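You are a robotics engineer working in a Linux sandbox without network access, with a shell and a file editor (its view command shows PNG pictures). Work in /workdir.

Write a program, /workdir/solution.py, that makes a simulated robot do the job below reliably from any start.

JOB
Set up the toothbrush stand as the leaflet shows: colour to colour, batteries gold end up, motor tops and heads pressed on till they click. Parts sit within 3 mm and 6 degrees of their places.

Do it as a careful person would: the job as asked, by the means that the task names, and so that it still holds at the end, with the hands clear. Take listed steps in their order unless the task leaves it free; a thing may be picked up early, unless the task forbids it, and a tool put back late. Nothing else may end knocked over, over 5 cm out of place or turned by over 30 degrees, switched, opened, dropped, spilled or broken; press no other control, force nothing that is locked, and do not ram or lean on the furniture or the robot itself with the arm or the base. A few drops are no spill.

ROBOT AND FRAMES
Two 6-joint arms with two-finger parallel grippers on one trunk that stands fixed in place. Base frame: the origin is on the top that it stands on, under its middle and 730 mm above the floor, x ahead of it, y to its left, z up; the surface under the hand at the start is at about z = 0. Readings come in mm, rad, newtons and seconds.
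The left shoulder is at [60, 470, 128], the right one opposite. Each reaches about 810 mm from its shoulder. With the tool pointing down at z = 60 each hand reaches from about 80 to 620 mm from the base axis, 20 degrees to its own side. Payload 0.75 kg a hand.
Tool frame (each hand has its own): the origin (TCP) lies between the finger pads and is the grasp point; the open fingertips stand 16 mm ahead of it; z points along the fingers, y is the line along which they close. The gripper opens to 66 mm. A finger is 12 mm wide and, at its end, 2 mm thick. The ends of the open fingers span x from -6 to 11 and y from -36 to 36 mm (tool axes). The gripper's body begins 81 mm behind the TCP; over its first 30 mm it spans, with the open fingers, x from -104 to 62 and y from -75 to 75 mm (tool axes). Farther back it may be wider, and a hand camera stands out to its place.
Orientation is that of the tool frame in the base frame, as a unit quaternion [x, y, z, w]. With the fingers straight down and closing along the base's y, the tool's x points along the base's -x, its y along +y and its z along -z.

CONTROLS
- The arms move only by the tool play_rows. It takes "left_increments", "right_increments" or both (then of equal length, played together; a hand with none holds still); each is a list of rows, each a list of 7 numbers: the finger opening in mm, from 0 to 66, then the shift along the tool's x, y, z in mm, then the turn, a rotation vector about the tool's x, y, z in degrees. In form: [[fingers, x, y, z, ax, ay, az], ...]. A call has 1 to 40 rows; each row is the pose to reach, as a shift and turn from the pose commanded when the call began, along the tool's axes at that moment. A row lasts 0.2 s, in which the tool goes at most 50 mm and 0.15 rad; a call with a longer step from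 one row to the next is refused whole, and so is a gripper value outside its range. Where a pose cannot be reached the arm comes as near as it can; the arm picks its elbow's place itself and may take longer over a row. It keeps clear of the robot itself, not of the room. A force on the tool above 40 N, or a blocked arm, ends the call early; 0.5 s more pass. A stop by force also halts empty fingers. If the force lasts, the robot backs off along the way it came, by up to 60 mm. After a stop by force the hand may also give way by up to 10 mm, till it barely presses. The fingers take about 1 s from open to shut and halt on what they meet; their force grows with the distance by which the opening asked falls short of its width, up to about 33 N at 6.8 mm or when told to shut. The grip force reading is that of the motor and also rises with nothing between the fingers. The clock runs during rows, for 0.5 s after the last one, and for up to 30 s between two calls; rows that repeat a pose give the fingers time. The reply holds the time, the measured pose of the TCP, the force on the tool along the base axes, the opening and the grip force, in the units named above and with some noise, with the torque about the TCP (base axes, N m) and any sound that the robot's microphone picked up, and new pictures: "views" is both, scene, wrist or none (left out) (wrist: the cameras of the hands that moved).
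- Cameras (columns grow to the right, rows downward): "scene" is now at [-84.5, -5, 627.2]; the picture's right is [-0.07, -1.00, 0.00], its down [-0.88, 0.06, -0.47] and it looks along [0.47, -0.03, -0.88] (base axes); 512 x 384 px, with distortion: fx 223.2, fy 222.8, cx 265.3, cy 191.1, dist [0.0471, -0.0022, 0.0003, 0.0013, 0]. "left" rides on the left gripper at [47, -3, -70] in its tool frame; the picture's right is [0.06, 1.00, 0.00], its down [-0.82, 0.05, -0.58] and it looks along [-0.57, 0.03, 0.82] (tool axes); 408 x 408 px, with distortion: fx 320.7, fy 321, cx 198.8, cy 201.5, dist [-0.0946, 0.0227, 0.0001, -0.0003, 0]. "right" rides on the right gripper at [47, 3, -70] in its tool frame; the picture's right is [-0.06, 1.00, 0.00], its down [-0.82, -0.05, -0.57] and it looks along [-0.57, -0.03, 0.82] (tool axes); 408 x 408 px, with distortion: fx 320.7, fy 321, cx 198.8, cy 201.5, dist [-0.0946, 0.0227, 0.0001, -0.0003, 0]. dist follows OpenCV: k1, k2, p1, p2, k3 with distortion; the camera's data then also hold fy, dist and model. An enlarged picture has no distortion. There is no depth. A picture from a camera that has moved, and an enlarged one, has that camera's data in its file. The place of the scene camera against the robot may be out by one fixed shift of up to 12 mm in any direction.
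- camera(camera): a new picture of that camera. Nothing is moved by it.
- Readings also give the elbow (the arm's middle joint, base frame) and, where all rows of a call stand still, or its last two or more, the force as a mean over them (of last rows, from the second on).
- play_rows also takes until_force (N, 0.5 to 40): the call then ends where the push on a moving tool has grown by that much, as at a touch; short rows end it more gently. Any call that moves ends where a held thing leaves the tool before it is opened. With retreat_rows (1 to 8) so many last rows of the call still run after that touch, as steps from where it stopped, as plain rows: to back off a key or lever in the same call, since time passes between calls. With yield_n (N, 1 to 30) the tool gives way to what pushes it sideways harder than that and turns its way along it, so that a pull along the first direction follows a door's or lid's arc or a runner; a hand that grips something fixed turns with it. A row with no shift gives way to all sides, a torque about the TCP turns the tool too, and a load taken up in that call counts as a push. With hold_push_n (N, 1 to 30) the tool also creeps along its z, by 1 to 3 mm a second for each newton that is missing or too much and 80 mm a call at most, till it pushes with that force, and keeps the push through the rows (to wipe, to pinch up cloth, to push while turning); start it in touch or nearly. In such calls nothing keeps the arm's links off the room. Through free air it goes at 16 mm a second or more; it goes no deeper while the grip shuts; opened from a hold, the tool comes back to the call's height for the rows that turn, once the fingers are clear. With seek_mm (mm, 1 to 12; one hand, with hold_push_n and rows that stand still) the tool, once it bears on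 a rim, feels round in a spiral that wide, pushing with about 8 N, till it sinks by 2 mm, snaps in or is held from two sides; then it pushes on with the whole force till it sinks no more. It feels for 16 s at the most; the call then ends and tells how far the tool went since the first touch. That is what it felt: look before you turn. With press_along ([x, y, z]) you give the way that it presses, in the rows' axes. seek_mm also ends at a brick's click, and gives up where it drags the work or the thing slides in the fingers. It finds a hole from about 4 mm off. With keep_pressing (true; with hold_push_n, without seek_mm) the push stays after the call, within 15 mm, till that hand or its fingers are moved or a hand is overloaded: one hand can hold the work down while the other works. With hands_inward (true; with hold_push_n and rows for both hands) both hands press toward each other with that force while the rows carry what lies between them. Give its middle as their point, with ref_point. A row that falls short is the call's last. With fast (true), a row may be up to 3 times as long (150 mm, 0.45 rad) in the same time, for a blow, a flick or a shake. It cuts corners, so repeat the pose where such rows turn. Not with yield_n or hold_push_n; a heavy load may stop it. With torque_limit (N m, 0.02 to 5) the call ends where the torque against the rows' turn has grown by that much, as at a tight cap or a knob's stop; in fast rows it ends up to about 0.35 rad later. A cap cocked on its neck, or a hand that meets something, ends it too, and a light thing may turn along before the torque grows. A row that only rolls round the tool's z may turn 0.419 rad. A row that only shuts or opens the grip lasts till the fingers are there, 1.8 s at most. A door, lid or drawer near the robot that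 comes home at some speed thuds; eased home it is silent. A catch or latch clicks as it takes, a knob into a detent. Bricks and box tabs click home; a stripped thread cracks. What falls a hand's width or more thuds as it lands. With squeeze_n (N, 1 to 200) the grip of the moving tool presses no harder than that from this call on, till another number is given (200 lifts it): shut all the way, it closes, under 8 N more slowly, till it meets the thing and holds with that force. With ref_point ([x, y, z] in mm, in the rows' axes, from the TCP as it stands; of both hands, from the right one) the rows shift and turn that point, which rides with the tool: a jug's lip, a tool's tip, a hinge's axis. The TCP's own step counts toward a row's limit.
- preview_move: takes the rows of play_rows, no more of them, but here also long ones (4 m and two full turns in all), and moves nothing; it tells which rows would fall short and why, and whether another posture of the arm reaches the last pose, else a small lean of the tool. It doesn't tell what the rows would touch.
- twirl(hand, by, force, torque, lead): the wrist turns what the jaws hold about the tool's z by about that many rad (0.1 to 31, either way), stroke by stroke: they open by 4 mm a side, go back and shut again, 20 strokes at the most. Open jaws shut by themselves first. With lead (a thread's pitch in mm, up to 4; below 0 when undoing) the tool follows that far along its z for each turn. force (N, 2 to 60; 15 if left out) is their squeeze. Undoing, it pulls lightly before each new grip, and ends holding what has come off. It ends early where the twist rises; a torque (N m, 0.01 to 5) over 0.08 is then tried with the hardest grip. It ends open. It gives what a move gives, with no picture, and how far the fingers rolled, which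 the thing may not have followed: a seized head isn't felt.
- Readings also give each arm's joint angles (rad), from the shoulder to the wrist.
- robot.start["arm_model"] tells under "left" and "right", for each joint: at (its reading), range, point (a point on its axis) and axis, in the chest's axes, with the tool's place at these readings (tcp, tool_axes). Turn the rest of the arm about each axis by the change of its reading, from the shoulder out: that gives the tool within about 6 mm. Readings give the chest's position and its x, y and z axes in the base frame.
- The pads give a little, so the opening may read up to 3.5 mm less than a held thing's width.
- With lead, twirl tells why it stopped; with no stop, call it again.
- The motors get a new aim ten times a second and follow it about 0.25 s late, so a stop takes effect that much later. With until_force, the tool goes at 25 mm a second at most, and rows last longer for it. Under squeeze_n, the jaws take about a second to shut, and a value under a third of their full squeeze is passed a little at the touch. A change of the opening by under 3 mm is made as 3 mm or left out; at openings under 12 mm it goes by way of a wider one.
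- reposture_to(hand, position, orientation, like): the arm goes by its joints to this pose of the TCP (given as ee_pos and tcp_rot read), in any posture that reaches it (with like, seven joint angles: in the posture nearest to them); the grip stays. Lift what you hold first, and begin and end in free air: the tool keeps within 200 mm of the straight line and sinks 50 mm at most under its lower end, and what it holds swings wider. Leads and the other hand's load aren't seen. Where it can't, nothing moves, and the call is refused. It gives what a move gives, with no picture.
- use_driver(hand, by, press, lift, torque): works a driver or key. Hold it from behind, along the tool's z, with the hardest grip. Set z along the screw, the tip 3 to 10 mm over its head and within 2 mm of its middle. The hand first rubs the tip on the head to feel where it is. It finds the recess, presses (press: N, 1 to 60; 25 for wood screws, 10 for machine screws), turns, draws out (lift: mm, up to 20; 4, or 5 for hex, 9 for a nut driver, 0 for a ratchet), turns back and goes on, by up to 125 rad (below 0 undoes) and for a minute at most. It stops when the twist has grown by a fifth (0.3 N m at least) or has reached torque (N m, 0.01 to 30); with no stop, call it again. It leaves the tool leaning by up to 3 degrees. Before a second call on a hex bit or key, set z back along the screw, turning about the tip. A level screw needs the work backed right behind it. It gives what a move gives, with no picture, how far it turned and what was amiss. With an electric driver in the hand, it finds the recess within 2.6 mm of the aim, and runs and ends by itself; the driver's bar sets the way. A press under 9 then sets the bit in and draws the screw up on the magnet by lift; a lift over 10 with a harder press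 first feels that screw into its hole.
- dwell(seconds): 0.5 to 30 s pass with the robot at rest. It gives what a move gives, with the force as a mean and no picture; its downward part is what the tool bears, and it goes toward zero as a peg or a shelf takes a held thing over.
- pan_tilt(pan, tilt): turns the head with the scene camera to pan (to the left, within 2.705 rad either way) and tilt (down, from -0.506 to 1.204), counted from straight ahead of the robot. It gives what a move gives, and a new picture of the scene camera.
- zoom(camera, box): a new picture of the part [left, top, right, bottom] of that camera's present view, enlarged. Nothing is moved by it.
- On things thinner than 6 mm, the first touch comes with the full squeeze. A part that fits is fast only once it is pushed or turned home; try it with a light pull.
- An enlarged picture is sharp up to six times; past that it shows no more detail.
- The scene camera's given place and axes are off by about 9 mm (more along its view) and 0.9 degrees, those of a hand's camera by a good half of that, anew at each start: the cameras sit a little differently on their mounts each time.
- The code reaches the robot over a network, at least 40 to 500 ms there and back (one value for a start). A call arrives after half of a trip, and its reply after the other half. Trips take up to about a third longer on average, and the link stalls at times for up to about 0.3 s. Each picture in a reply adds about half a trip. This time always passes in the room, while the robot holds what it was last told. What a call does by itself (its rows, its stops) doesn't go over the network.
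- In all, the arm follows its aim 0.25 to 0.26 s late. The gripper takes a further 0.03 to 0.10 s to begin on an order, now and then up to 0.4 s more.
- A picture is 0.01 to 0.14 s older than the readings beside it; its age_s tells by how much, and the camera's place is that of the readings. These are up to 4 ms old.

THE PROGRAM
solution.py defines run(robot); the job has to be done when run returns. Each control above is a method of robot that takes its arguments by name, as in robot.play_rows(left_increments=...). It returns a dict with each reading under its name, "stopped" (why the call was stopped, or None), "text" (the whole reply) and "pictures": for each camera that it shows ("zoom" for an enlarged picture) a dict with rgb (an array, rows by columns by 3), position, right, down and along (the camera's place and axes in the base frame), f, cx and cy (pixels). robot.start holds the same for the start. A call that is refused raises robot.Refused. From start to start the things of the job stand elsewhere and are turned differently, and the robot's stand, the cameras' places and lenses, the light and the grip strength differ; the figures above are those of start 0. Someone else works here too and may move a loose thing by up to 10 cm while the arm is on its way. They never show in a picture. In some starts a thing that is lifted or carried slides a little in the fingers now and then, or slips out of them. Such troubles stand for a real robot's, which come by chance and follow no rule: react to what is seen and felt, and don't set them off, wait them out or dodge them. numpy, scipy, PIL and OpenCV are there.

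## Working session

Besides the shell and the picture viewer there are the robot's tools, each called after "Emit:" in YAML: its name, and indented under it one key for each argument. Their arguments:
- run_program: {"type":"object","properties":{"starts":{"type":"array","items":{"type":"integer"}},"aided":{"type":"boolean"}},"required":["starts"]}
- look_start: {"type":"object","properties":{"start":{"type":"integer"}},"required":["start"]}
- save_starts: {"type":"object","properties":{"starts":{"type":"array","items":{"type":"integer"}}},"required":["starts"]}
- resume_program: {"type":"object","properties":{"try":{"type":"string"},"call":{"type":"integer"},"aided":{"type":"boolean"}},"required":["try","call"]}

Start 0 reads:
t: 0.0
left_ee_pos: [359.4, 212.4, 215.1]
left_tcp_rot: [0.002, 1.0, 0.006, -0.007]
left_contact_force: [0.1, -0.6, 0.4]
left_moment: [0.02, 0.02, -0.02]
left_gripper_width: 66.0
left_grasp_force: 0.0
left_joint angles: [0.71, 0.133, 0.0, 1.447, 0.0, 1.581, 0.707]
left_elbow: [135.2, 405.0, 417.1]
right_ee_pos: [334.1, -109.9, 214.2]
right_tcp_rot: [-0.005, 1.0, -0.008, -0.006]
right_contact_force: [0.6, 0.7, 0.0]
right_moment: [0.06, -0.06, 0.0]
right_gripper_width: 66.0
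right_grasp_force: 0.0
right_joint angles: [0.92, 0.346, 0.0, 1.148, 0.002, 1.67, 0.909]
right_elbow: [155.8, -344.9, 389.9]
chest position: [0.1, -0.0, 127.8]
chest axes: [[1.0, 0.0004, 0.0], [-0.0004, 1.0, 0.0], [0.0, 0.0, 1.0]]
head pan, tilt: [-0.066, 1.086]
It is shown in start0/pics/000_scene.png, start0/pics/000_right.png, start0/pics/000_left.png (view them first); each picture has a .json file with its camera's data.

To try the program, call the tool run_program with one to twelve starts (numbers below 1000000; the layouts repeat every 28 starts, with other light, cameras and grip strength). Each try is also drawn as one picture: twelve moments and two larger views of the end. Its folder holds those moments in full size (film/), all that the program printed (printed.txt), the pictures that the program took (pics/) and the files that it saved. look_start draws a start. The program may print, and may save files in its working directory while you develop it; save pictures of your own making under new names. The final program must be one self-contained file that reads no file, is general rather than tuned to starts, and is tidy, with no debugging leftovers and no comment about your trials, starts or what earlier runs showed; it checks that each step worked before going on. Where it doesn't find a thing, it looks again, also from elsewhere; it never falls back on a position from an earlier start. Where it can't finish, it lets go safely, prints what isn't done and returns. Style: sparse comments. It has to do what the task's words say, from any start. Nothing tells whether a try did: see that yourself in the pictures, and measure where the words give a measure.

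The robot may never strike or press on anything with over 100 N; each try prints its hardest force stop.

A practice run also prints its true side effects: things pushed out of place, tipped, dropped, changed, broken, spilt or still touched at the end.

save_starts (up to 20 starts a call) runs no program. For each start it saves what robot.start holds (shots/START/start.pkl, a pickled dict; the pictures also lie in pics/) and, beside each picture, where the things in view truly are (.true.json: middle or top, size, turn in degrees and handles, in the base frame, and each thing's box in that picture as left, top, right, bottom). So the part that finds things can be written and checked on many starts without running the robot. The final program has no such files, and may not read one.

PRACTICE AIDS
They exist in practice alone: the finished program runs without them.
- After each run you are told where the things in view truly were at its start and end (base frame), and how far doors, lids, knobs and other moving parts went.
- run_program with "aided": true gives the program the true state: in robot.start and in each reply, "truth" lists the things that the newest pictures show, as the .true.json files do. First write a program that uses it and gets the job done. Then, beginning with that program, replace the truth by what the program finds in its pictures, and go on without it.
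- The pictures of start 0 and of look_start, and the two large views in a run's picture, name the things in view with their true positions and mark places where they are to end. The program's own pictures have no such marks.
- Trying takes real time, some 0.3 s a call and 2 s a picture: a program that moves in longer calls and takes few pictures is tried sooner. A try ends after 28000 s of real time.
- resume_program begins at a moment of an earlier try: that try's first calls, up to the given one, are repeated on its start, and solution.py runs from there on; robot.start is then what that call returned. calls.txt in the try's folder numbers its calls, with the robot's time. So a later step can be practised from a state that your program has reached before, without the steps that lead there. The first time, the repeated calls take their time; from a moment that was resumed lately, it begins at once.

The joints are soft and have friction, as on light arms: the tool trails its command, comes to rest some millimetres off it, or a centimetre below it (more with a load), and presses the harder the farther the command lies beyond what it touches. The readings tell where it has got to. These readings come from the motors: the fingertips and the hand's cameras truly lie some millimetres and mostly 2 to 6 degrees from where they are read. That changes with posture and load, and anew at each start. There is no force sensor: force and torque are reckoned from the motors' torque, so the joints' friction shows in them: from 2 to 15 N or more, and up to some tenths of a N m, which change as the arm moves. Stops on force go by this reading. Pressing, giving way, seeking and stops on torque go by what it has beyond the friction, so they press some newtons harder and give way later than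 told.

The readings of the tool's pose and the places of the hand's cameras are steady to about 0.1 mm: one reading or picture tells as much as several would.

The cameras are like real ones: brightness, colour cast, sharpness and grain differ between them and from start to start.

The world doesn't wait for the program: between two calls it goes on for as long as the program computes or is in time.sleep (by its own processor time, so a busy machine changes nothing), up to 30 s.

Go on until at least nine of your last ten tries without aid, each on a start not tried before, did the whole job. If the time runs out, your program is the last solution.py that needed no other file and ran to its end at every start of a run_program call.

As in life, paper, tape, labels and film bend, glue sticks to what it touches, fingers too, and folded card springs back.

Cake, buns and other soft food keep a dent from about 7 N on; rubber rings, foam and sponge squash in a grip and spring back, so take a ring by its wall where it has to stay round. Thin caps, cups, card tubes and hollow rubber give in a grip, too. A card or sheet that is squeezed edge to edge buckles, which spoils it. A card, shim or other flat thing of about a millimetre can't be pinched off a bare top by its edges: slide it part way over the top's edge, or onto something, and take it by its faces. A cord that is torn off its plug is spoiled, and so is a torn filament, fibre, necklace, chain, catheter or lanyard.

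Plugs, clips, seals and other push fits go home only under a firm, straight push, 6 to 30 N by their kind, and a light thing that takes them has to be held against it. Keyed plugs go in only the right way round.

```bash
cd /workdir; ls -laR . | head -50; cat start0/pics/*.json; nproc; free -g
```

```text
.:
total 16
drwxr-xr-x  4 agent agent 4096 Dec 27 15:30 .
drwxr-xr-x 22 root  root  4096 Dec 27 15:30 ..
drwxr-xr-x  2 agent agent 4096 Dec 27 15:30 pics
drwxr-xr-x  3 agent agent 4096 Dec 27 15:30 start0

./pics:
total 8
drwxr-xr-x 2 agent agent 4096 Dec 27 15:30 .
drwxr-xr-x 4 agent agent 4096 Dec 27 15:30 ..

./start0:
total 12
drwxr-xr-x 3 agent agent 4096 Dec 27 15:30 .
drwxr-xr-x 4 agent agent 4096 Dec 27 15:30 ..
drwxr-xr-x 2 agent agent 4096 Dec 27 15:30 pics

./start0/pics:
total 784
drwxr-xr-x 2 agent agent   4096 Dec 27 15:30 .
drwxr-xr-x 3 agent agent   4096 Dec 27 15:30 ..
-rw-r--r-- 1 agent agent    273 Jan  1  1970 000_left.json
-rw-r--r-- 1 agent agent 243562 Jan  1  1970 000_left.png
-rw-r--r-- 1 agent agent    277 Jan  1  1970 000_right.json
-rw-r--r-- 1 agent agent 260212 Jan  1  1970 000_right.png
-rw-r--r-- 1 agent agent    272 Jan  1  1970 000_scene.json
-rw-r--r-- 1 agent agent 272341 Jan  1  1970 000_scene.png
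{"position": [313.4, 208.9, 286.8], "right": [-0.057, 0.9983, 0.0131], "down": [0.8243, 0.0396, 0.5647], "along": [0.5633, 0.0429, -0.8251], "f": 320.7, "cx": 198.8, "cy": 201.5, "fy": 321.0, "dist": [-0.0946, 0.0227, 0.0001, -0.0003, 0], "model": "radial", "age_s": 0.027}{"position": [288.6, -106.8, 285.4], "right": [0.0482, 0.9987, -0.0164], "down": [0.8242, -0.0305, 0.5655], "along": [0.5642, -0.0408, -0.8246], "f": 320.7, "cx": 198.8, "cy": 201.5, "fy": 321.0, "dist": [-0.0946, 0.0227, 0.0001, -0.0003, 0], "model": "radial", "age_s": 0.023}{"position": [-84.5, -5.0, 627.2], "right": [-0.0651, -0.9979, 0.0], "down": [-0.8824, 0.0576, -0.4669], "along": [0.4659, -0.0304, -0.8843], "f": 223.2, "cx": 265.3, "cy": 191.1, "fy": 222.8, "dist": [0.0471, -0.0022, 0.0003, 0.0013, 0], "model": "radial", "age_s": 0.04}2
               total        used        free      shared  buff/cache   available
Mem:               3           0           3           0           0           3
Swap:              0           0           0
```

View /workdir/start0/pics/000_scene.png

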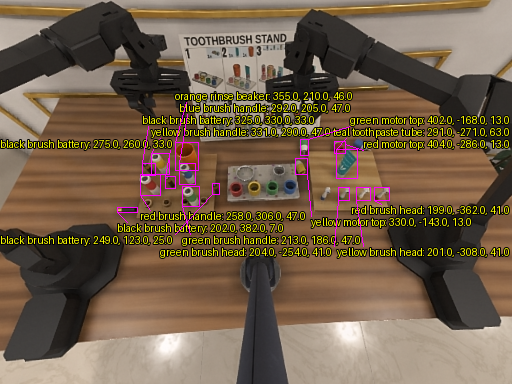

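View /workdir/start0/pics/000_right.png

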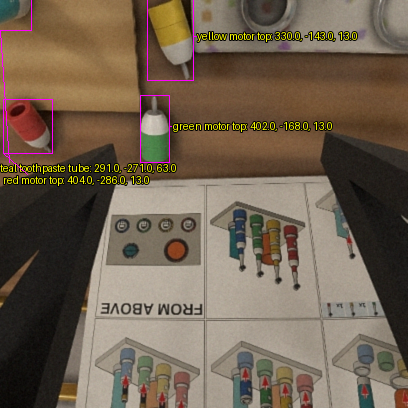

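View /workdir/start0/pics/000_left.png

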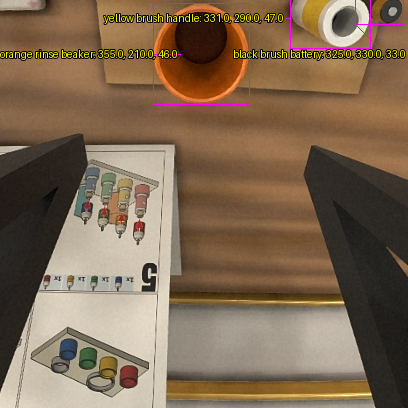

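Emit:
save_starts:
  starts: [0,1,2,3,4,5,6,7,8,9,10,11,12,13,14,15,16,17,18,19]

```text
shots/0: start.pkl, pics/000_scene.true.json, pics/000_right.true.json, pics/000_left.true.json
shots/1: start.pkl, pics/000_scene.true.json, pics/000_right.true.json, pics/000_left.true.json
shots/2: start.pkl, pics/000_scene.true.json, pics/000_right.true.json, pics/000_left.true.json
shots/3: start.pkl, pics/000_scene.true.json, pics/000_right.true.json, pics/000_left.true.json
shots/4: start.pkl, pics/000_scene.true.json, pics/000_right.true.json, pics/000_left.true.json
shots/5: start.pkl, pics/000_scene.true.json, pics/000_right.true.json, pics/000_left.true.json
shots/6: start.pkl, pics/000_scene.true.json, pics/000_right.true.json, pics/000_left.true.json
shots/7: start.pkl, pics/000_scene.true.json, pics/000_right.true.json, pics/000_left.true.json
shots/8: start.pkl, pics/000_scene.true.json, pics/000_right.true.json, pics/000_left.true.json
shots/9: start.pkl, pics/000_scene.true.json, pics/000_right.true.json, pics/000_left.true.json
shots/10: start.pkl, pics/000_scene.true.json, pics/000_right.true.json, pics/000_left.true.json
shots/11: start.pkl, pics/000_scene.true.json, pics/000_right.true.json, pics/000_left.true.json
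shots/12: start.pkl, pics/000_scene.true.json, pics/000_right.true.json, pics/000_left.true.json
shots/13: start.pkl, pics/000_scene.true.json, pics/000_right.true.json, pics/000_left.true.json
shots/14: start.pkl, pics/000_scene.true.json, pics/000_right.true.json, pics/000_left.true.json
shots/15: start.pkl, pics/000_scene.true.json, pics/000_right.true.json, pics/000_left.true.json
shots/16: start.pkl, pics/000_scene.true.json, pics/000_right.true.json, pics/000_left.true.json
shots/17: start.pkl, pics/000_scene.true.json, pics/000_right.true.json, pics/000_left.true.json
shots/18: start.pkl, pics/000_scene.true.json, pics/000_right.true.json, pics/000_left.true.json
shots/19: start.pkl, pics/000_scene.true.json, pics/000_right.true.json, pics/000_left.true.json
```

Emit:
look_start:
  start: 1

```text
t: 0.0
left_ee_pos: [310.9, 281.6, 326.3]
left_tcp_rot: [0.0, 1.0, 0.006, -0.007]
left_contact_force: [-0.1, -0.5, -0.2]
left_moment: [0.02, 0.01, -0.04]
left_gripper_width: 66.0
left_grasp_force: 0.1
left_joint angles: [0.644, -0.089, 0.0, 1.342, 0.0, 1.908, 0.642]
left_elbow: [85.8, 450.0, 432.0]
right_ee_pos: [287.1, 4.3, 212.6]
right_tcp_rot: [-0.005, 1.0, -0.01, -0.005]
right_contact_force: [-0.4, -1.9, -0.1]
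right_moment: [0.07, 0.01, 0.02]
right_gripper_width: 66.0
right_grasp_force: 0.1
right_joint angles: [1.124, 0.766, 0.0, 0.431, 0.002, 1.967, 1.112]
right_elbow: [168.9, -243.9, 302.9]
chest position: [-0.0, 0.0, 128.1]
chest axes: [[1.0, 0.0004, 0.0], [-0.0004, 1.0, 0.0], [0.0, 0.0, 1.0]]
head pan, tilt: [0.22, 1.005]
pictures: runs/002_start1/pics/000_scene.png, runs/002_start1/pics/000_right.png, runs/002_start1/pics/000_left.png
```

```bash
cd /workdir; ls shots/0 shots/0/pics; cat shots/0/pics/000_scene.true.json; python3 -c "
import pickle
d=pickle.load(open('shots/0/start.pkl','rb'))
for k,v in d.items():
    if k=='pictures':
        for c,p in v.items(): print(c,{a:(b if a!='rgb' else b.shape) for a,b in p.items()})
    else: print(k,':',v)
"; python3 -V; pip list 2>/dev/null
```

```text
shots/0:
pics
start.pkl

shots/0/pics:
000_left.json
000_left.png
000_left.true.json
000_right.json
000_right.png
000_right.true.json
000_scene.json
000_scene.png
000_scene.true.json
{"time_s": 0.0, "things": [{"name": "red brush handle", "centre": [258.0, 306.0, 47.0], "size": [26.0, 26.0, 78.0], "yaw": 178.0, "tilt": 0, "foot_top_z": [8.0, 86.0], "box": [140, 174, 160, 195]}, {"name": "black brush battery", "centre": [202.0, 382.0, 7.0], "size": [14.0, 14.0, 50.0], "yaw": -1.0, "tilt": 90, "foot_top_z": [-3.0, 17.0], "box": [117, 207, 137, 212]}, {"name": "yellow brush handle", "centre": [331.0, 290.0, 47.0], "size": [26.0, 26.0, 78.0], "yaw": -147.0, "tilt": 0, "foot_top_z": [8.0, 86.0], "box": [151, 153, 169, 174]}, {"name": "black brush battery", "centre": [275.0, 260.0, 33.0], "size": [14.0, 14.0, 50.0], "yaw": -32.0, "tilt": 0, "foot_top_z": [8.0, 59.0], "box": [165, 176, 175, 188]}, {"name": "green brush handle", "centre": [213.0, 186.0, 47.0], "size": [26.0, 26.0, 78.0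], "yaw": 67.0, "tilt": 0, "foot_top_z": [8.0, 86.0], "box": [182, 186, 199, 206]}, {"name": "black brush battery", "centre": [325.0, 330.0, 33.0], "size": [14.0, 14.0, 50.0], "yaw": 66.0, "tilt": 0, "foot_top_z": [8.0, 59.0], "box": [142, 163, 155, 175]}, {"name": "blue brush handle", "centre": [292.0, 205.0, 47.0], "size": [26.0, 26.0, 78.0], "yaw": -122.0, "tilt": 0, "foot_top_z": [8.0, 86.0], "box": [179, 163, 195, 184]}, {"name": "black brush battery", "centre": [249.0, 123.0, 25.0], "size": [14.0, 14.0, 50.0], "yaw": 148.0, "tilt": 0, "foot_top_z": [0.0, 51.0], "box": [212, 183, 219, 194]}, {"name": "orange rinse beaker", "centre": [355.0, 210.0, 46.0], "size": [56.0, 56.0, 75.0], "yaw": -90.0, "tilt": 0, "foot_top_z": [8.0, 83.0], "box": [175, 142, 198, 170]}, {"name": "teal toothpaste tube", "centre": [291.0, -271.0, 63.0], "size": [43.0, 29.0, 110.0], "yaw": 25.0, "tilt": 0, "foot_top_z": [8.0, 118.0], "box": [336, 149, 357, 178]}, {"name": "red motor top", "centre": [404.0, -286.0, 13.0], "size": [26.0, 26.0, 59.0], "yaw": -48.0, "tilt": 113, "foot_top_z": [-14.0, 41.0], "box": [334, 141, 345, 153]}, {"name": "red brush head", "centre": [199.0, -362.0, 41.0], "size": [13.0, 16.0, 66.0], "yaw": -93.0, "tilt": 0, "foot_top_z": [8.0, 75.0], "box": [374, 187, 389, 200]}, {"name": "yellow motor top", "centre": [330.0, -143.0, 13.0], "size": [26.0, 26.0, 59.0], "yaw": 106.0, "tilt": 90, "foot_top_z": [-5.0, 31.0], "box": [295, 158, 307, 174]}, {"name": "yellow brush head", "centre": [201.0, -308.0, 41.0], "size": [13.0, 16.0, 66.0], "yaw": -93.0, "tilt": 0, "foot_top_z": [8.0, 75.0], "box": [356, 187, 370, 200]}, {"name": "green motor top", "centre": [402.0, -168.0, 13.0], "size": [26.0, 26.0, 59.0], "yaw": 104.0, "tilt": 90, "foot_top_z": [0.0, 26.0], "box": [300, 139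, 308, 155]}, {"name": "green brush head", "centre": [204.0, -254.0, 41.0], "size": [13.0, 16.0, 66.0], "yaw": -93.0, "tilt": 0, "foot_top_z": [8.0, 75.0], "box": [338, 187, 349, 200]}]}stopped : None
text : t: 0.0
left_ee_pos: [359.4, 212.4, 215.1]
left_tcp_rot: [0.002, 1.0, 0.006, -0.007]
left_contact_force: [0.1, -0.6, 0.4]
left_moment: [0.02, 0.02, -0.02]
left_gripper_width: 66.0
left_grasp_force: 0.0
left_joint angles: [0.71, 0.133, 0.0, 1.447, 0.0, 1.581, 0.707]
left_elbow: [135.2, 405.0, 417.1]
right_ee_pos: [334.1, -109.9, 214.2]
right_tcp_rot: [-0.005, 1.0, -0.008, -0.006]
right_contact_force: [0.6, 0.7, 0.0]
right_moment: [0.06, -0.06, 0.0]
right_gripper_width: 66.0
right_grasp_force: 0.0
right_joint angles: [0.92, 0.346, 0.0, 1.148, 0.002, 1.67, 0.909]
right_elbow: [155.8, -344.9, 389.9]
chest position: [0.1, -0.0, 127.8]
chest axes: [[1.0, 0.0004, 0.0], [-0.0004, 1.0, 0.0], [0.0, 0.0, 1.0]]
head pan, tilt: [-0.066, 1.086]
t : 0.0
left_ee_pos : [359.4, 212.4, 215.1]
left_tcp_rot : [0.002, 1.0, 0.006, -0.007]
left_contact_force : [0.1, -0.6, 0.4]
left_moment : [0.02, 0.02, -0.02]
left_gripper_width : 66.0
left_grasp_force : 0.0
left_joint angles : [0.71, 0.133, 0.0, 1.447, 0.0, 1.581, 0.707]
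left_elbow : [135.2, 405.0, 417.1]
right_ee_pos : [334.1, -109.9, 214.2]
right_tcp_rot : [-0.005, 1.0, -0.008, -0.006]
right_contact_force : [0.6, 0.7, 0.0]
right_moment : [0.06, -0.06, 0.0]
right_gripper_width : 66.0
right_grasp_force : 0.0
right_joint angles : [0.92, 0.346, 0.0, 1.148, 0.002, 1.67, 0.909]
right_elbow : [155.8, -344.9, 389.9]
chest position : [0.1, -0.0, 127.8]
chest axes : [[1.0, 0.0004, 0.0], [-0.0004, 1.0, 0.0], [0.0, 0.0, 1.0]]
head pan, tilt : [-0.066, 1.086]
scene {'position': array([-84.5,  -5. , 627.2]), 'right': array([-0.0651, -0.9979,  0.    ]), 'down': array([-0.8824,  0.0576, -0.4669]), 'along': array([ 0.4659, -0.0304, -0.8843]), 'f': 223.2, 'cx': 265.3, 'cy': 191.1, 'fy': 222.8, 'dist': array([ 0.0471, -0.0022,  0.0003,  0.0013,  0.    ]), 'model': 'radial', 'age_s': 0.04, 'rgb': (384, 512, 3)}
right {'position': array([ 288.6, -106.8,  285.4]), 'right': array([ 0.0482,  0.9987, -0.0164]), 'down': array([ 0.8242, -0.0305,  0.5655]), 'along': array([ 0.5642, -0.0408, -0.8246]), 'f': 320.7, 'cx': 198.8, 'cy': 201.5, 'fy': 321.0, 'dist': array([-0.0946,  0.0227,  0.0001, -0.0003,  0.    ]), 'model': 'radial', 'age_s': 0.023, 'rgb': (408, 408, 3)}
left {'position': array([313.4, 208.9, 286.8]), 'right': array([-0.057 ,  0.9983,  0.0131]), 'down': array([0.8243, 0.0396, 0.5647]), 'along': array([ 0.5633,  0.0429, -0.8251]), 'f': 320.7, 'cx': 198.8, 'cy': 201.5, 'fy': 321.0, 'dist': array([-0.0946,  0.0227,  0.0001, -0.0003,  0.    ]), 'model': 'radial', 'age_s': 0.027, 'rgb': (408, 408, 3)}
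arm_model : {'left': {'at': [0.71105, 0.13352, 0.0, 1.44618, -0.00017, 1.58092, 0.70599], 'range': [[-3.05433, 3.05433], [-1.81514, 1.22173], [0.0, 0.0], [0.03491, 3.10669], [-3.05433, 3.05433], [-1.8326, 2.19911], [-3.05433, 3.05433]], 'point': [[60.0, 470.0, -48.0], [60.0, 470.0, 0.0], [60.0, 470.0, 0.0], [135.0, 405.4, 289.4], [286.5, 274.9, 287.7], [362.3, 209.6, 286.8], [360.8, 211.0, 182.0]], 'axis': [[0.0, 0.0, -1.0], [0.6526, 0.7577, 0.0], [0.0, 0.0, 0.0], [0.6526, 0.7577, 0.0], [-0.7576, 0.6526, 0.0089], [0.6526, 0.7577, 0.0001], [0.0144, -0.0126, 0.9998]], 'slides': [False, False, False, False, False, False, False], 'tcp': [359.5, 212.1, 87.1], 'tool_axes': [[-0.9999, 0.0042, 0.0137], [0.0043, 0.9999, 0.0125], [-0.0136, 0.0126, -0.9998]]}, 'right': {'at': [0.91979, 0.3447, 0.0, 1.14755, 0.00105, 1.67028, 0.90932], 'range': [[-3.05433, 3.05433], [-1.81514, 1.22173], [0.0, 0.0], [0.03491, 3.10669], [-3.05433, 3.05433], [-1.8326, 2.19911], [-3.05433, 3.05433]], 'point': [[60.0, -470.0, -48.0], [60.0, -470.0, 0.0], [60.0, -470.0, 0.0], [155.4, -344.8, 262.3], [276.2, -186.2, 277.9], [336.6, -106.9, 285.8], [335.2, -108.5, 181.1]], 'axis': [[0.0, 0.0, 1.0], [-0.7955, 0.606, 0.0], [0.0, 0.0, 0.0], [-0.7955, 0.606, 0.0], [0.6041, 0.793, 0.0784], [-0.7955, 0.6059, 0.001], [-0.0135, -0.0161, -0.9998]], 'slides': [False, False, False, False, False, False, False], 'tcp': [334.0, -110.1, 86.1], 'tool_axes': [[-0.9999, -0.0096, 0.0129], [-0.0098, 0.9998, -0.016], [-0.0127, -0.0161, -0.9998]]}}
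Python 3.13.15
```

View /workdir/runs/002_start1/pics/000_scene.png

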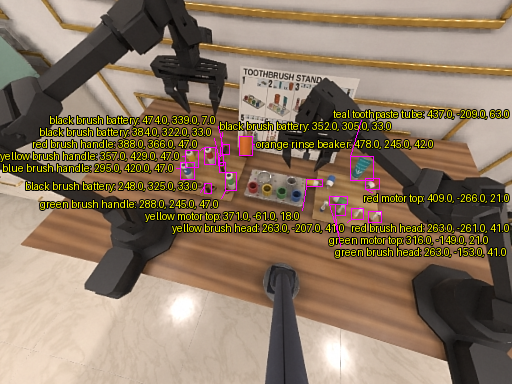

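```bash
cd /workdir; cat > solution.py <<'EOF'
import numpy as np
def run(robot):
    r=robot.zoom(camera="scene", box=[170,25,300,145])
    print({k:(v if k!='rgb' else v.shape) for k,v in r['pictures']['zoom'].items()})
    print(r['text'])
    for b in ([175,30,260,115],[220,30,305,115],[175,80,260,165],[220,80,305,165],[110,130,225,225],[215,130,310,225],[290,130,400,225]):
        r=robot.zoom(camera="scene", box=b)
        print({k:(v if k!='rgb' else v.shape) for k,v in r['pictures']['zoom'].items()})
    r=robot.zoom(camera="right", box=[70,170,330,408])
    print({k:(v if k!='rgb' else v.shape) for k,v in r['pictures']['zoom'].items()})
    r=robot.zoom(camera="left", box=[0,130,200,408])
EOF
```

```text
(no output)
```

Emit:
run_program:
  starts: [0]
  aided: true

```text
start 0: the program ran to its end; ended at 6 s after 10 calls; force stops 0; side effects: none; picture: runs/003_start0/film.png
truly, at the start (base frame, mm): red brush handle middle [258.0, 306.0, 47.0], turned 178.0 degrees; black brush battery middle [202.0, 382.0, 7.0], turned -1.0 degrees; yellow brush handle middle [331.0, 290.0, 47.0], turned -147.0 degrees; black brush battery middle [275.0, 260.0, 33.0], turned -32.0 degrees; green brush handle middle [213.0, 186.0, 47.0], turned 67.0 degrees; black brush battery middle [325.0, 330.0, 33.0], turned 66.0 degrees; blue brush handle middle [292.0, 205.0, 47.0], turned -122.0 degrees; black brush battery middle [249.0, 123.0, 25.0], turned 148.0 degrees; orange rinse beaker middle [355.0, 210.0, 46.0], turned -90.0 degrees; teal toothpaste tube middle [291.0, -271.0, 63.0], turned 25.0 degrees; red motor top middle [404.0, -286.0, 13.0], turned -48.0 degrees; red brush head middle [199.0, -362.0, 41.0], turned -93.0 degrees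; yellow motor top middle [330.0, -143.0, 13.0], turned 106.0 degrees; yellow brush head middle [201.0, -308.0, 41.0], turned -93.0 degrees; green motor top middle [402.0, -168.0, 13.0], turned 104.0 degrees; green brush head middle [204.0, -254.0, 41.0], turned -93.0 degrees
truly, at the end (base frame, mm): red brush handle middle [258.0, 306.0, 47.0], turned 178.0 degrees; black brush battery middle [202.0, 382.0, 7.0], turned -1.0 degrees; yellow brush handle middle [331.0, 290.0, 47.0], turned -147.0 degrees; black brush battery middle [275.0, 260.0, 33.0], turned -32.0 degrees; green brush handle middle [213.0, 186.0, 47.0], turned 67.0 degrees; black brush battery middle [325.0, 330.0, 33.0], turned 66.0 degrees; blue brush handle middle [292.0, 205.0, 47.0], turned -122.0 degrees; black brush battery middle [249.0, 123.0, 25.0], turned 148.0 degrees; orange rinse beaker middle [355.0, 210.0, 46.0], turned -90.0 degrees; teal toothpaste tube middle [291.0, -271.0, 63.0], turned 25.0 degrees; red motor top middle [404.0, -286.0, 13.0], turned -48.0 degrees; red brush head middle [199.0, -362.0, 41.0], turned -93.0 degrees; yellow motor top middle [330.0, -143.0, 13.0], turned 106.0 degrees; yellow brush head middle [201.0, -308.0, 41.0], turned -93.0 degrees; green motor top middle [402.0, -168.0, 13.0], turned 104.0 degrees; green brush head middle [204.0, -254.0, 41.0], turned -93.0 degrees
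{'position': array([-84.5,  -5. , 627.2]), 'right': array([-0.0656, -0.9978,  0.    ]), 'down': array([-0.8824,  0.058 , -0.4669]), 'along': array([ 0.4659, -0.0306, -0.8843]), 'f': 734.3, 'cx': 354.5, 'cy': 534.5, 'age_s': 0.016, 'rgb': (384, 512, 3)}
3.29 times; it has an f, cx and cy of its own
{'position': array([-84.5,  -5. , 627.2]), 'right': array([-0.0655, -0.9979,  0.    ]), 'down': array([-0.8824,  0.0579, -0.4669]), 'along': array([ 0.4659, -0.0306, -0.8843]), 'f': 1038.6, 'cx': 476.1, 'cy': 734.7, 'age_s': 0.014, 'rgb': (384, 512, 3)}
{'position': array([-84.5,  -5. , 627.2]), 'right': array([-0.0655, -0.9979,  0.    ]), 'down': array([-0.8824,  0.0579, -0.4669]), 'along': array([ 0.4659, -0.0306, -0.8843]), 'f': 1042.6, 'cx': 269.3, 'cy': 737.5, 'age_s': 0.035, 'rgb': (384, 512, 3)}
{'position': array([-84.5,  -5. , 627.2]), 'right': array([-0.0655, -0.9979,  0.    ]), 'down': array([-0.8824,  0.0579, -0.4669]), 'along': array([ 0.4659, -0.0306, -0.8843]), 'f': 1018.1, 'cx': 472.7, 'cy': 502.2, 'age_s': 0.023, 'rgb': (384, 512, 3)}
{'position': array([-84.5,  -5. , 627.2]), 'right': array([-0.0655, -0.9979,  0.    ]), 'down': array([-0.8824,  0.0579, -0.4669]), 'along': array([ 0.4659, -0.0306, -0.8843]), 'f': 1020.0, 'cx': 268.8, 'cy': 503.2, 'age_s': 0.021, 'rgb': (384, 512, 3)}
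{'position': array([-84.5,  -5. , 627.2]), 'right': array([-0.0655, -0.9979,  0.    ]), 'down': array([-0.8824,  0.0579, -0.4669]), 'along': array([ 0.4659, -0.0306, -0.8843]), 'f': 903.9, 'cx': 645.8, 'cy': 246.7, 'age_s': 0.042, 'rgb': (384, 512, 3)}
{'position': array([-84.5,  -5. , 627.2]), 'right': array([-0.0655, -0.9979,  0.    ]), 'down': array([-0.8824,  0.0579, -0.4669]), 'along': array([ 0.4659, -0.0306, -0.8843]), 'f': 903.1, 'cx': 267.3, 'cy': 246.8, 'age_s': 0.04, 'rgb': (384, 512, 3)}
{'position': array([-84.5,  -5. , 627.2]), 'right': array([-0.0655, -0.9979,  0.    ]), 'down': array([-0.8824,  0.0579, -0.4669]), 'along': array([ 0.4659, -0.0306, -0.8843]), 'f': 903.9, 'cx': -61.6, 'cy': 246.7, 'age_s': 0.028, 'rgb': (384, 512, 3)}
{'position': array([ 288.8, -106.9,  285. ]), 'right': array([ 0.0488,  0.9987, -0.0183]), 'down': array([ 0.8231, -0.0298,  0.5672]), 'along': array([ 0.5659, -0.0427, -0.8233]), 'f': 477.6, 'cx': 201.8, 'cy': 71.9, 'age_s': 0.043, 'rgb': (408, 408, 3)}
```

```bash
cd /workdir; ls -R runs/003_start0; cat runs/003_start0/calls.txt; cat > mont.py <<'EOF'
import sys
from PIL import Image
def mont(files,out,cols=2,scale=1.0):
    ims=[Image.open(f).convert('RGB') for f in files]
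    ims=[i.resize((int(i.width*scale),int(i.height*scale)),Image.LANCZOS) for i in ims]
    w=max(i.width for i in ims);h=max(i.height for i in ims)
    rows=(len(ims)+cols-1)//cols
    M=Image.new('RGB',(w*cols,h*rows))
    for k,i in enumerate(ims): M.paste(i,((k%cols)*w,(k//cols)*h))
    M.save(out)
if __name__=='__main__':
    mont(sys.argv[4:],sys.argv[1],int(sys.argv[2]),float(sys.argv[3]))
EOF
P=runs/003_start0/pics; python3 mont.py /tmp/a.png 2 1.5 $P/00[2-5]_zoom.png;  python3 mont.py /tmp/b.png 2 1.5 $P/00[6-9]_zoom.png
```

```text
runs/003_start0:
calls.txt
film
film.png
pics
printed.txt
solution.py

runs/003_start0/film:
00_0s.png
01_0s.png
02_0s.png
03_6s.png
04_6s.png
05_6s.png
06_6s.png
07_6s.png
08_6s.png
09_6s.png
10_6s.png
11_6s.png

runs/003_start0/pics:
000_left.json
000_left.png
000_right.json
000_right.png
000_scene.json
000_scene.png
001_zoom.json
001_zoom.png
002_zoom.json
002_zoom.png
003_zoom.json
003_zoom.png
004_zoom.json
004_zoom.png
005_zoom.json
005_zoom.png
006_zoom.json
006_zoom.png
007_zoom.json
007_zoom.png
008_zoom.json
008_zoom.png
009_zoom.json
009_zoom.png
010_zoom.json
010_zoom.png
1 0.2 s zoom
2 0.8 s zoom
3 1.4 s zoom
4 2.0 s zoom
5 2.6 s zoom
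6 3.2 s zoom
7 3.8 s zoom
8 4.4 s zoom
9 5.0 s zoom
10 5.6 s zoom
```

View /tmp/a.png

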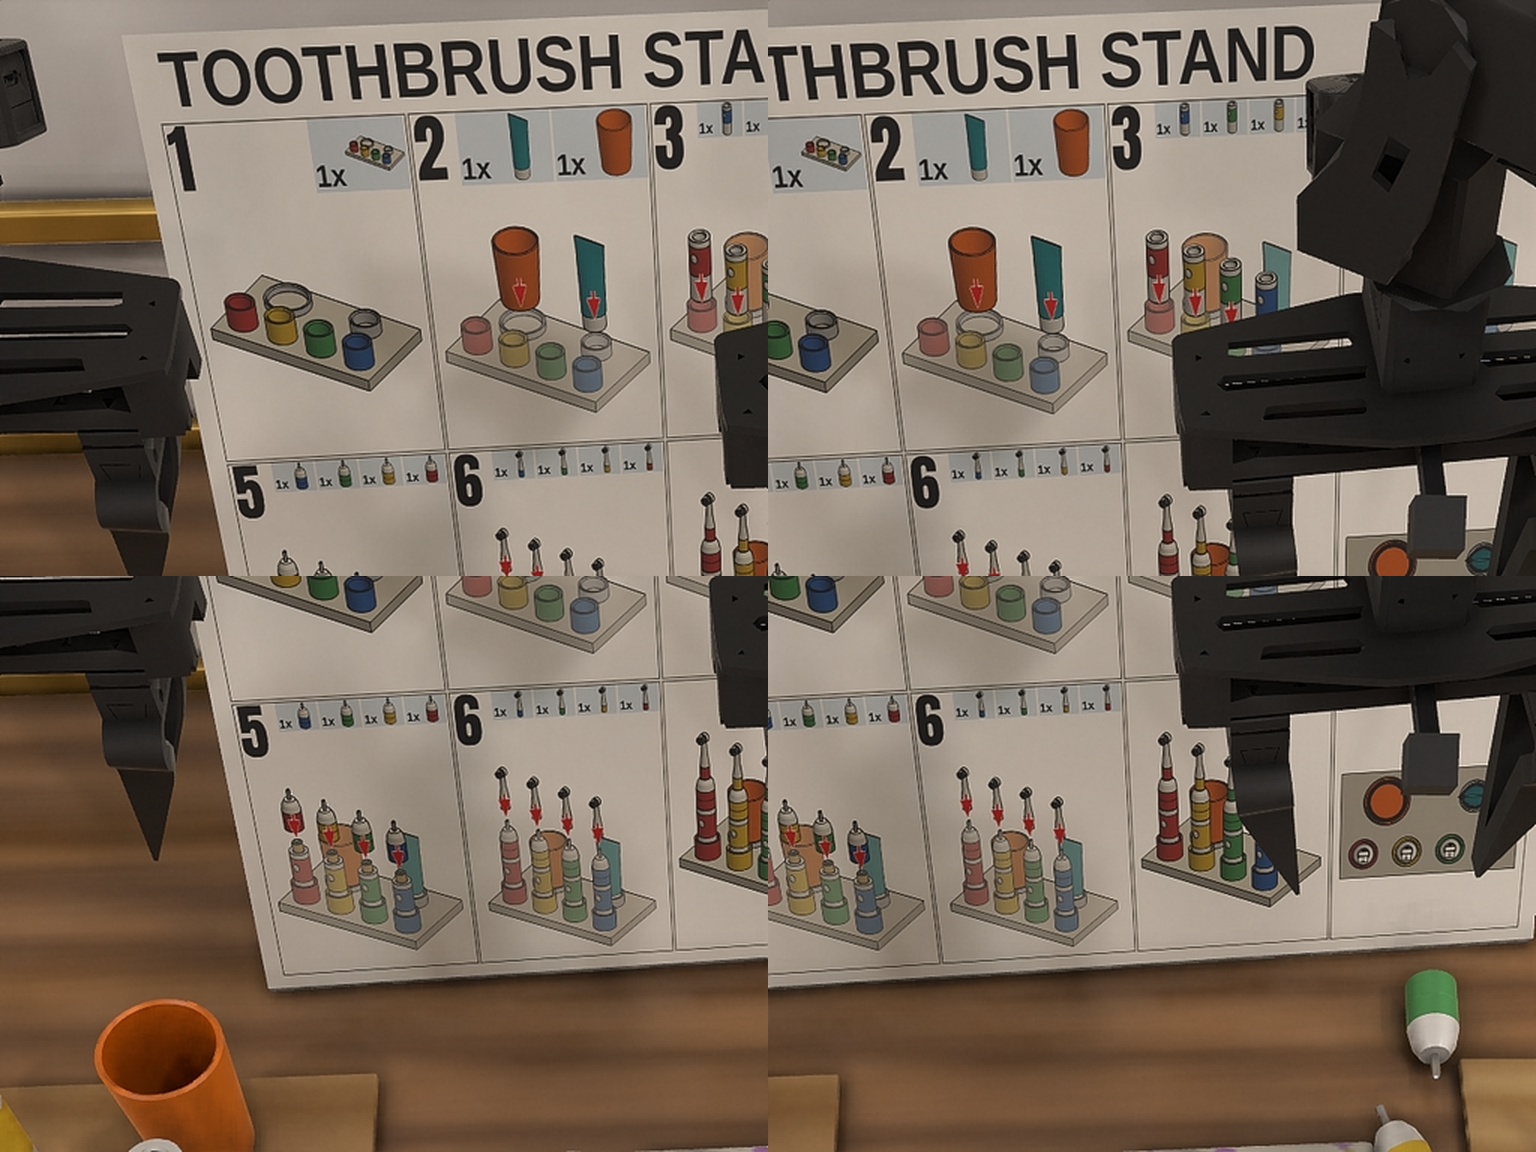

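View /tmp/b.png

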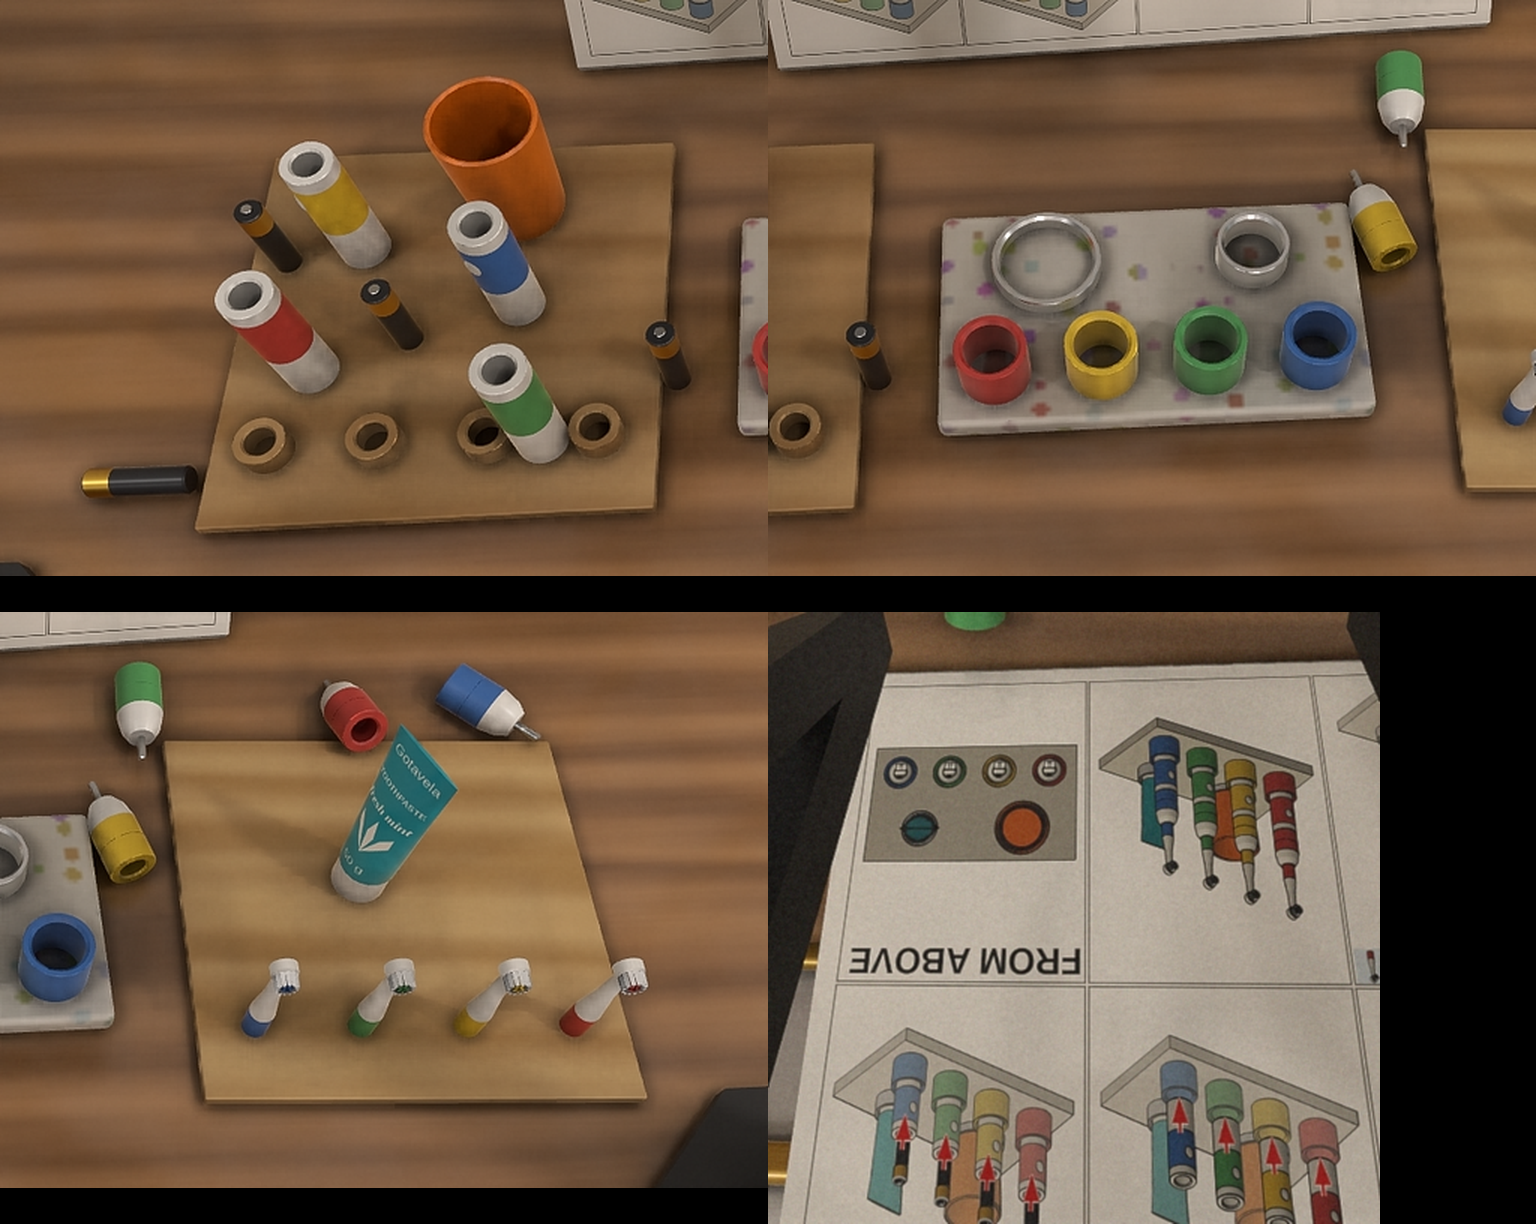

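View /workdir/runs/003_start0/film.png

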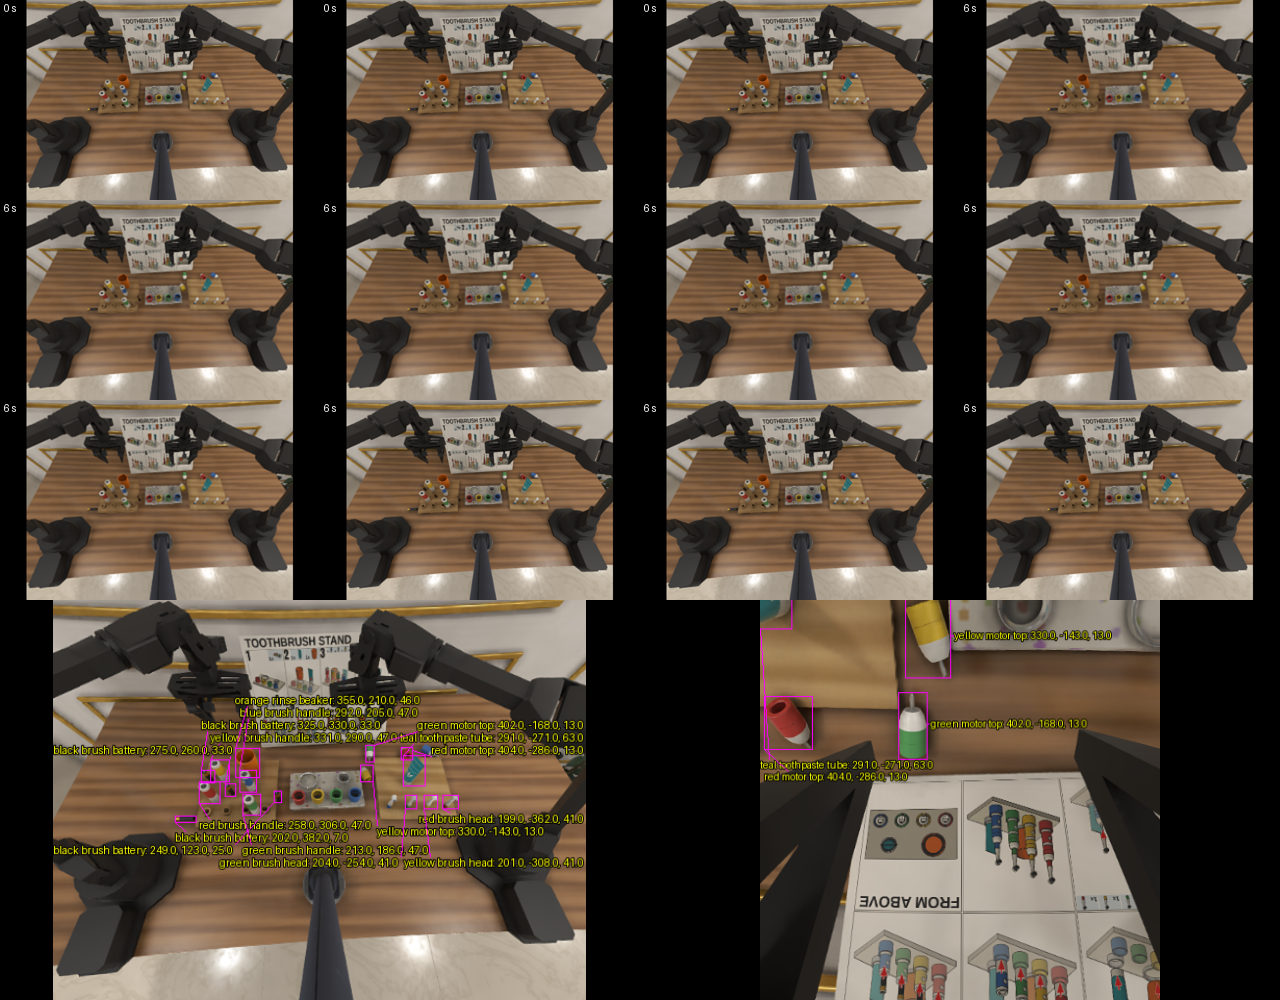

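Emit:
save_starts:
  starts: [28,29,30,31]

```text
shots/28: start.pkl, pics/000_scene.true.json, pics/000_right.true.json, pics/000_left.true.json
shots/29: start.pkl, pics/000_scene.true.json, pics/000_right.true.json, pics/000_left.true.json
shots/30: start.pkl, pics/000_scene.true.json, pics/000_right.true.json, pics/000_left.true.json
shots/31: start.pkl, pics/000_scene.true.json, pics/000_right.true.json, pics/000_left.true.json
```

```bash
cd /workdir; python3 - <<'EOF'
import json,pickle
import numpy as np
from PIL import Image
for s in list(range(20)):
    d=pickle.load(open(f'shots/{s}/start.pkl','rb'))
    T={}
    for c in ('scene','left','right'):
        for t in json.load(open(f'shots/{s}/pics/000_{c}.true.json'))['things']:
            T[(t['name'],tuple(t['centre']))]=t
    print('==',s,d['left_ee_pos'],d['right_ee_pos'],d['head pan, tilt'],d['scene']['position'],d['scene']['f'])
    print('   '+'; '.join(f"{n.replace('brush ','').replace('black ','').replace('orange rinse ','').replace('teal toothpaste ','').replace('motor ','')} {int(c[0])},{int(c[1])},{int(c[2])} y{int(t['yaw'])} t{t['tilt']}" for (n,c),t in sorted(T.items(),key=lambda a:a[0][0].split()[-1]) if s<7))
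EOF
```

```text
Traceback (most recent call last):
  File "<stdin>", line 10, in <module>
KeyError: 'scene'
```

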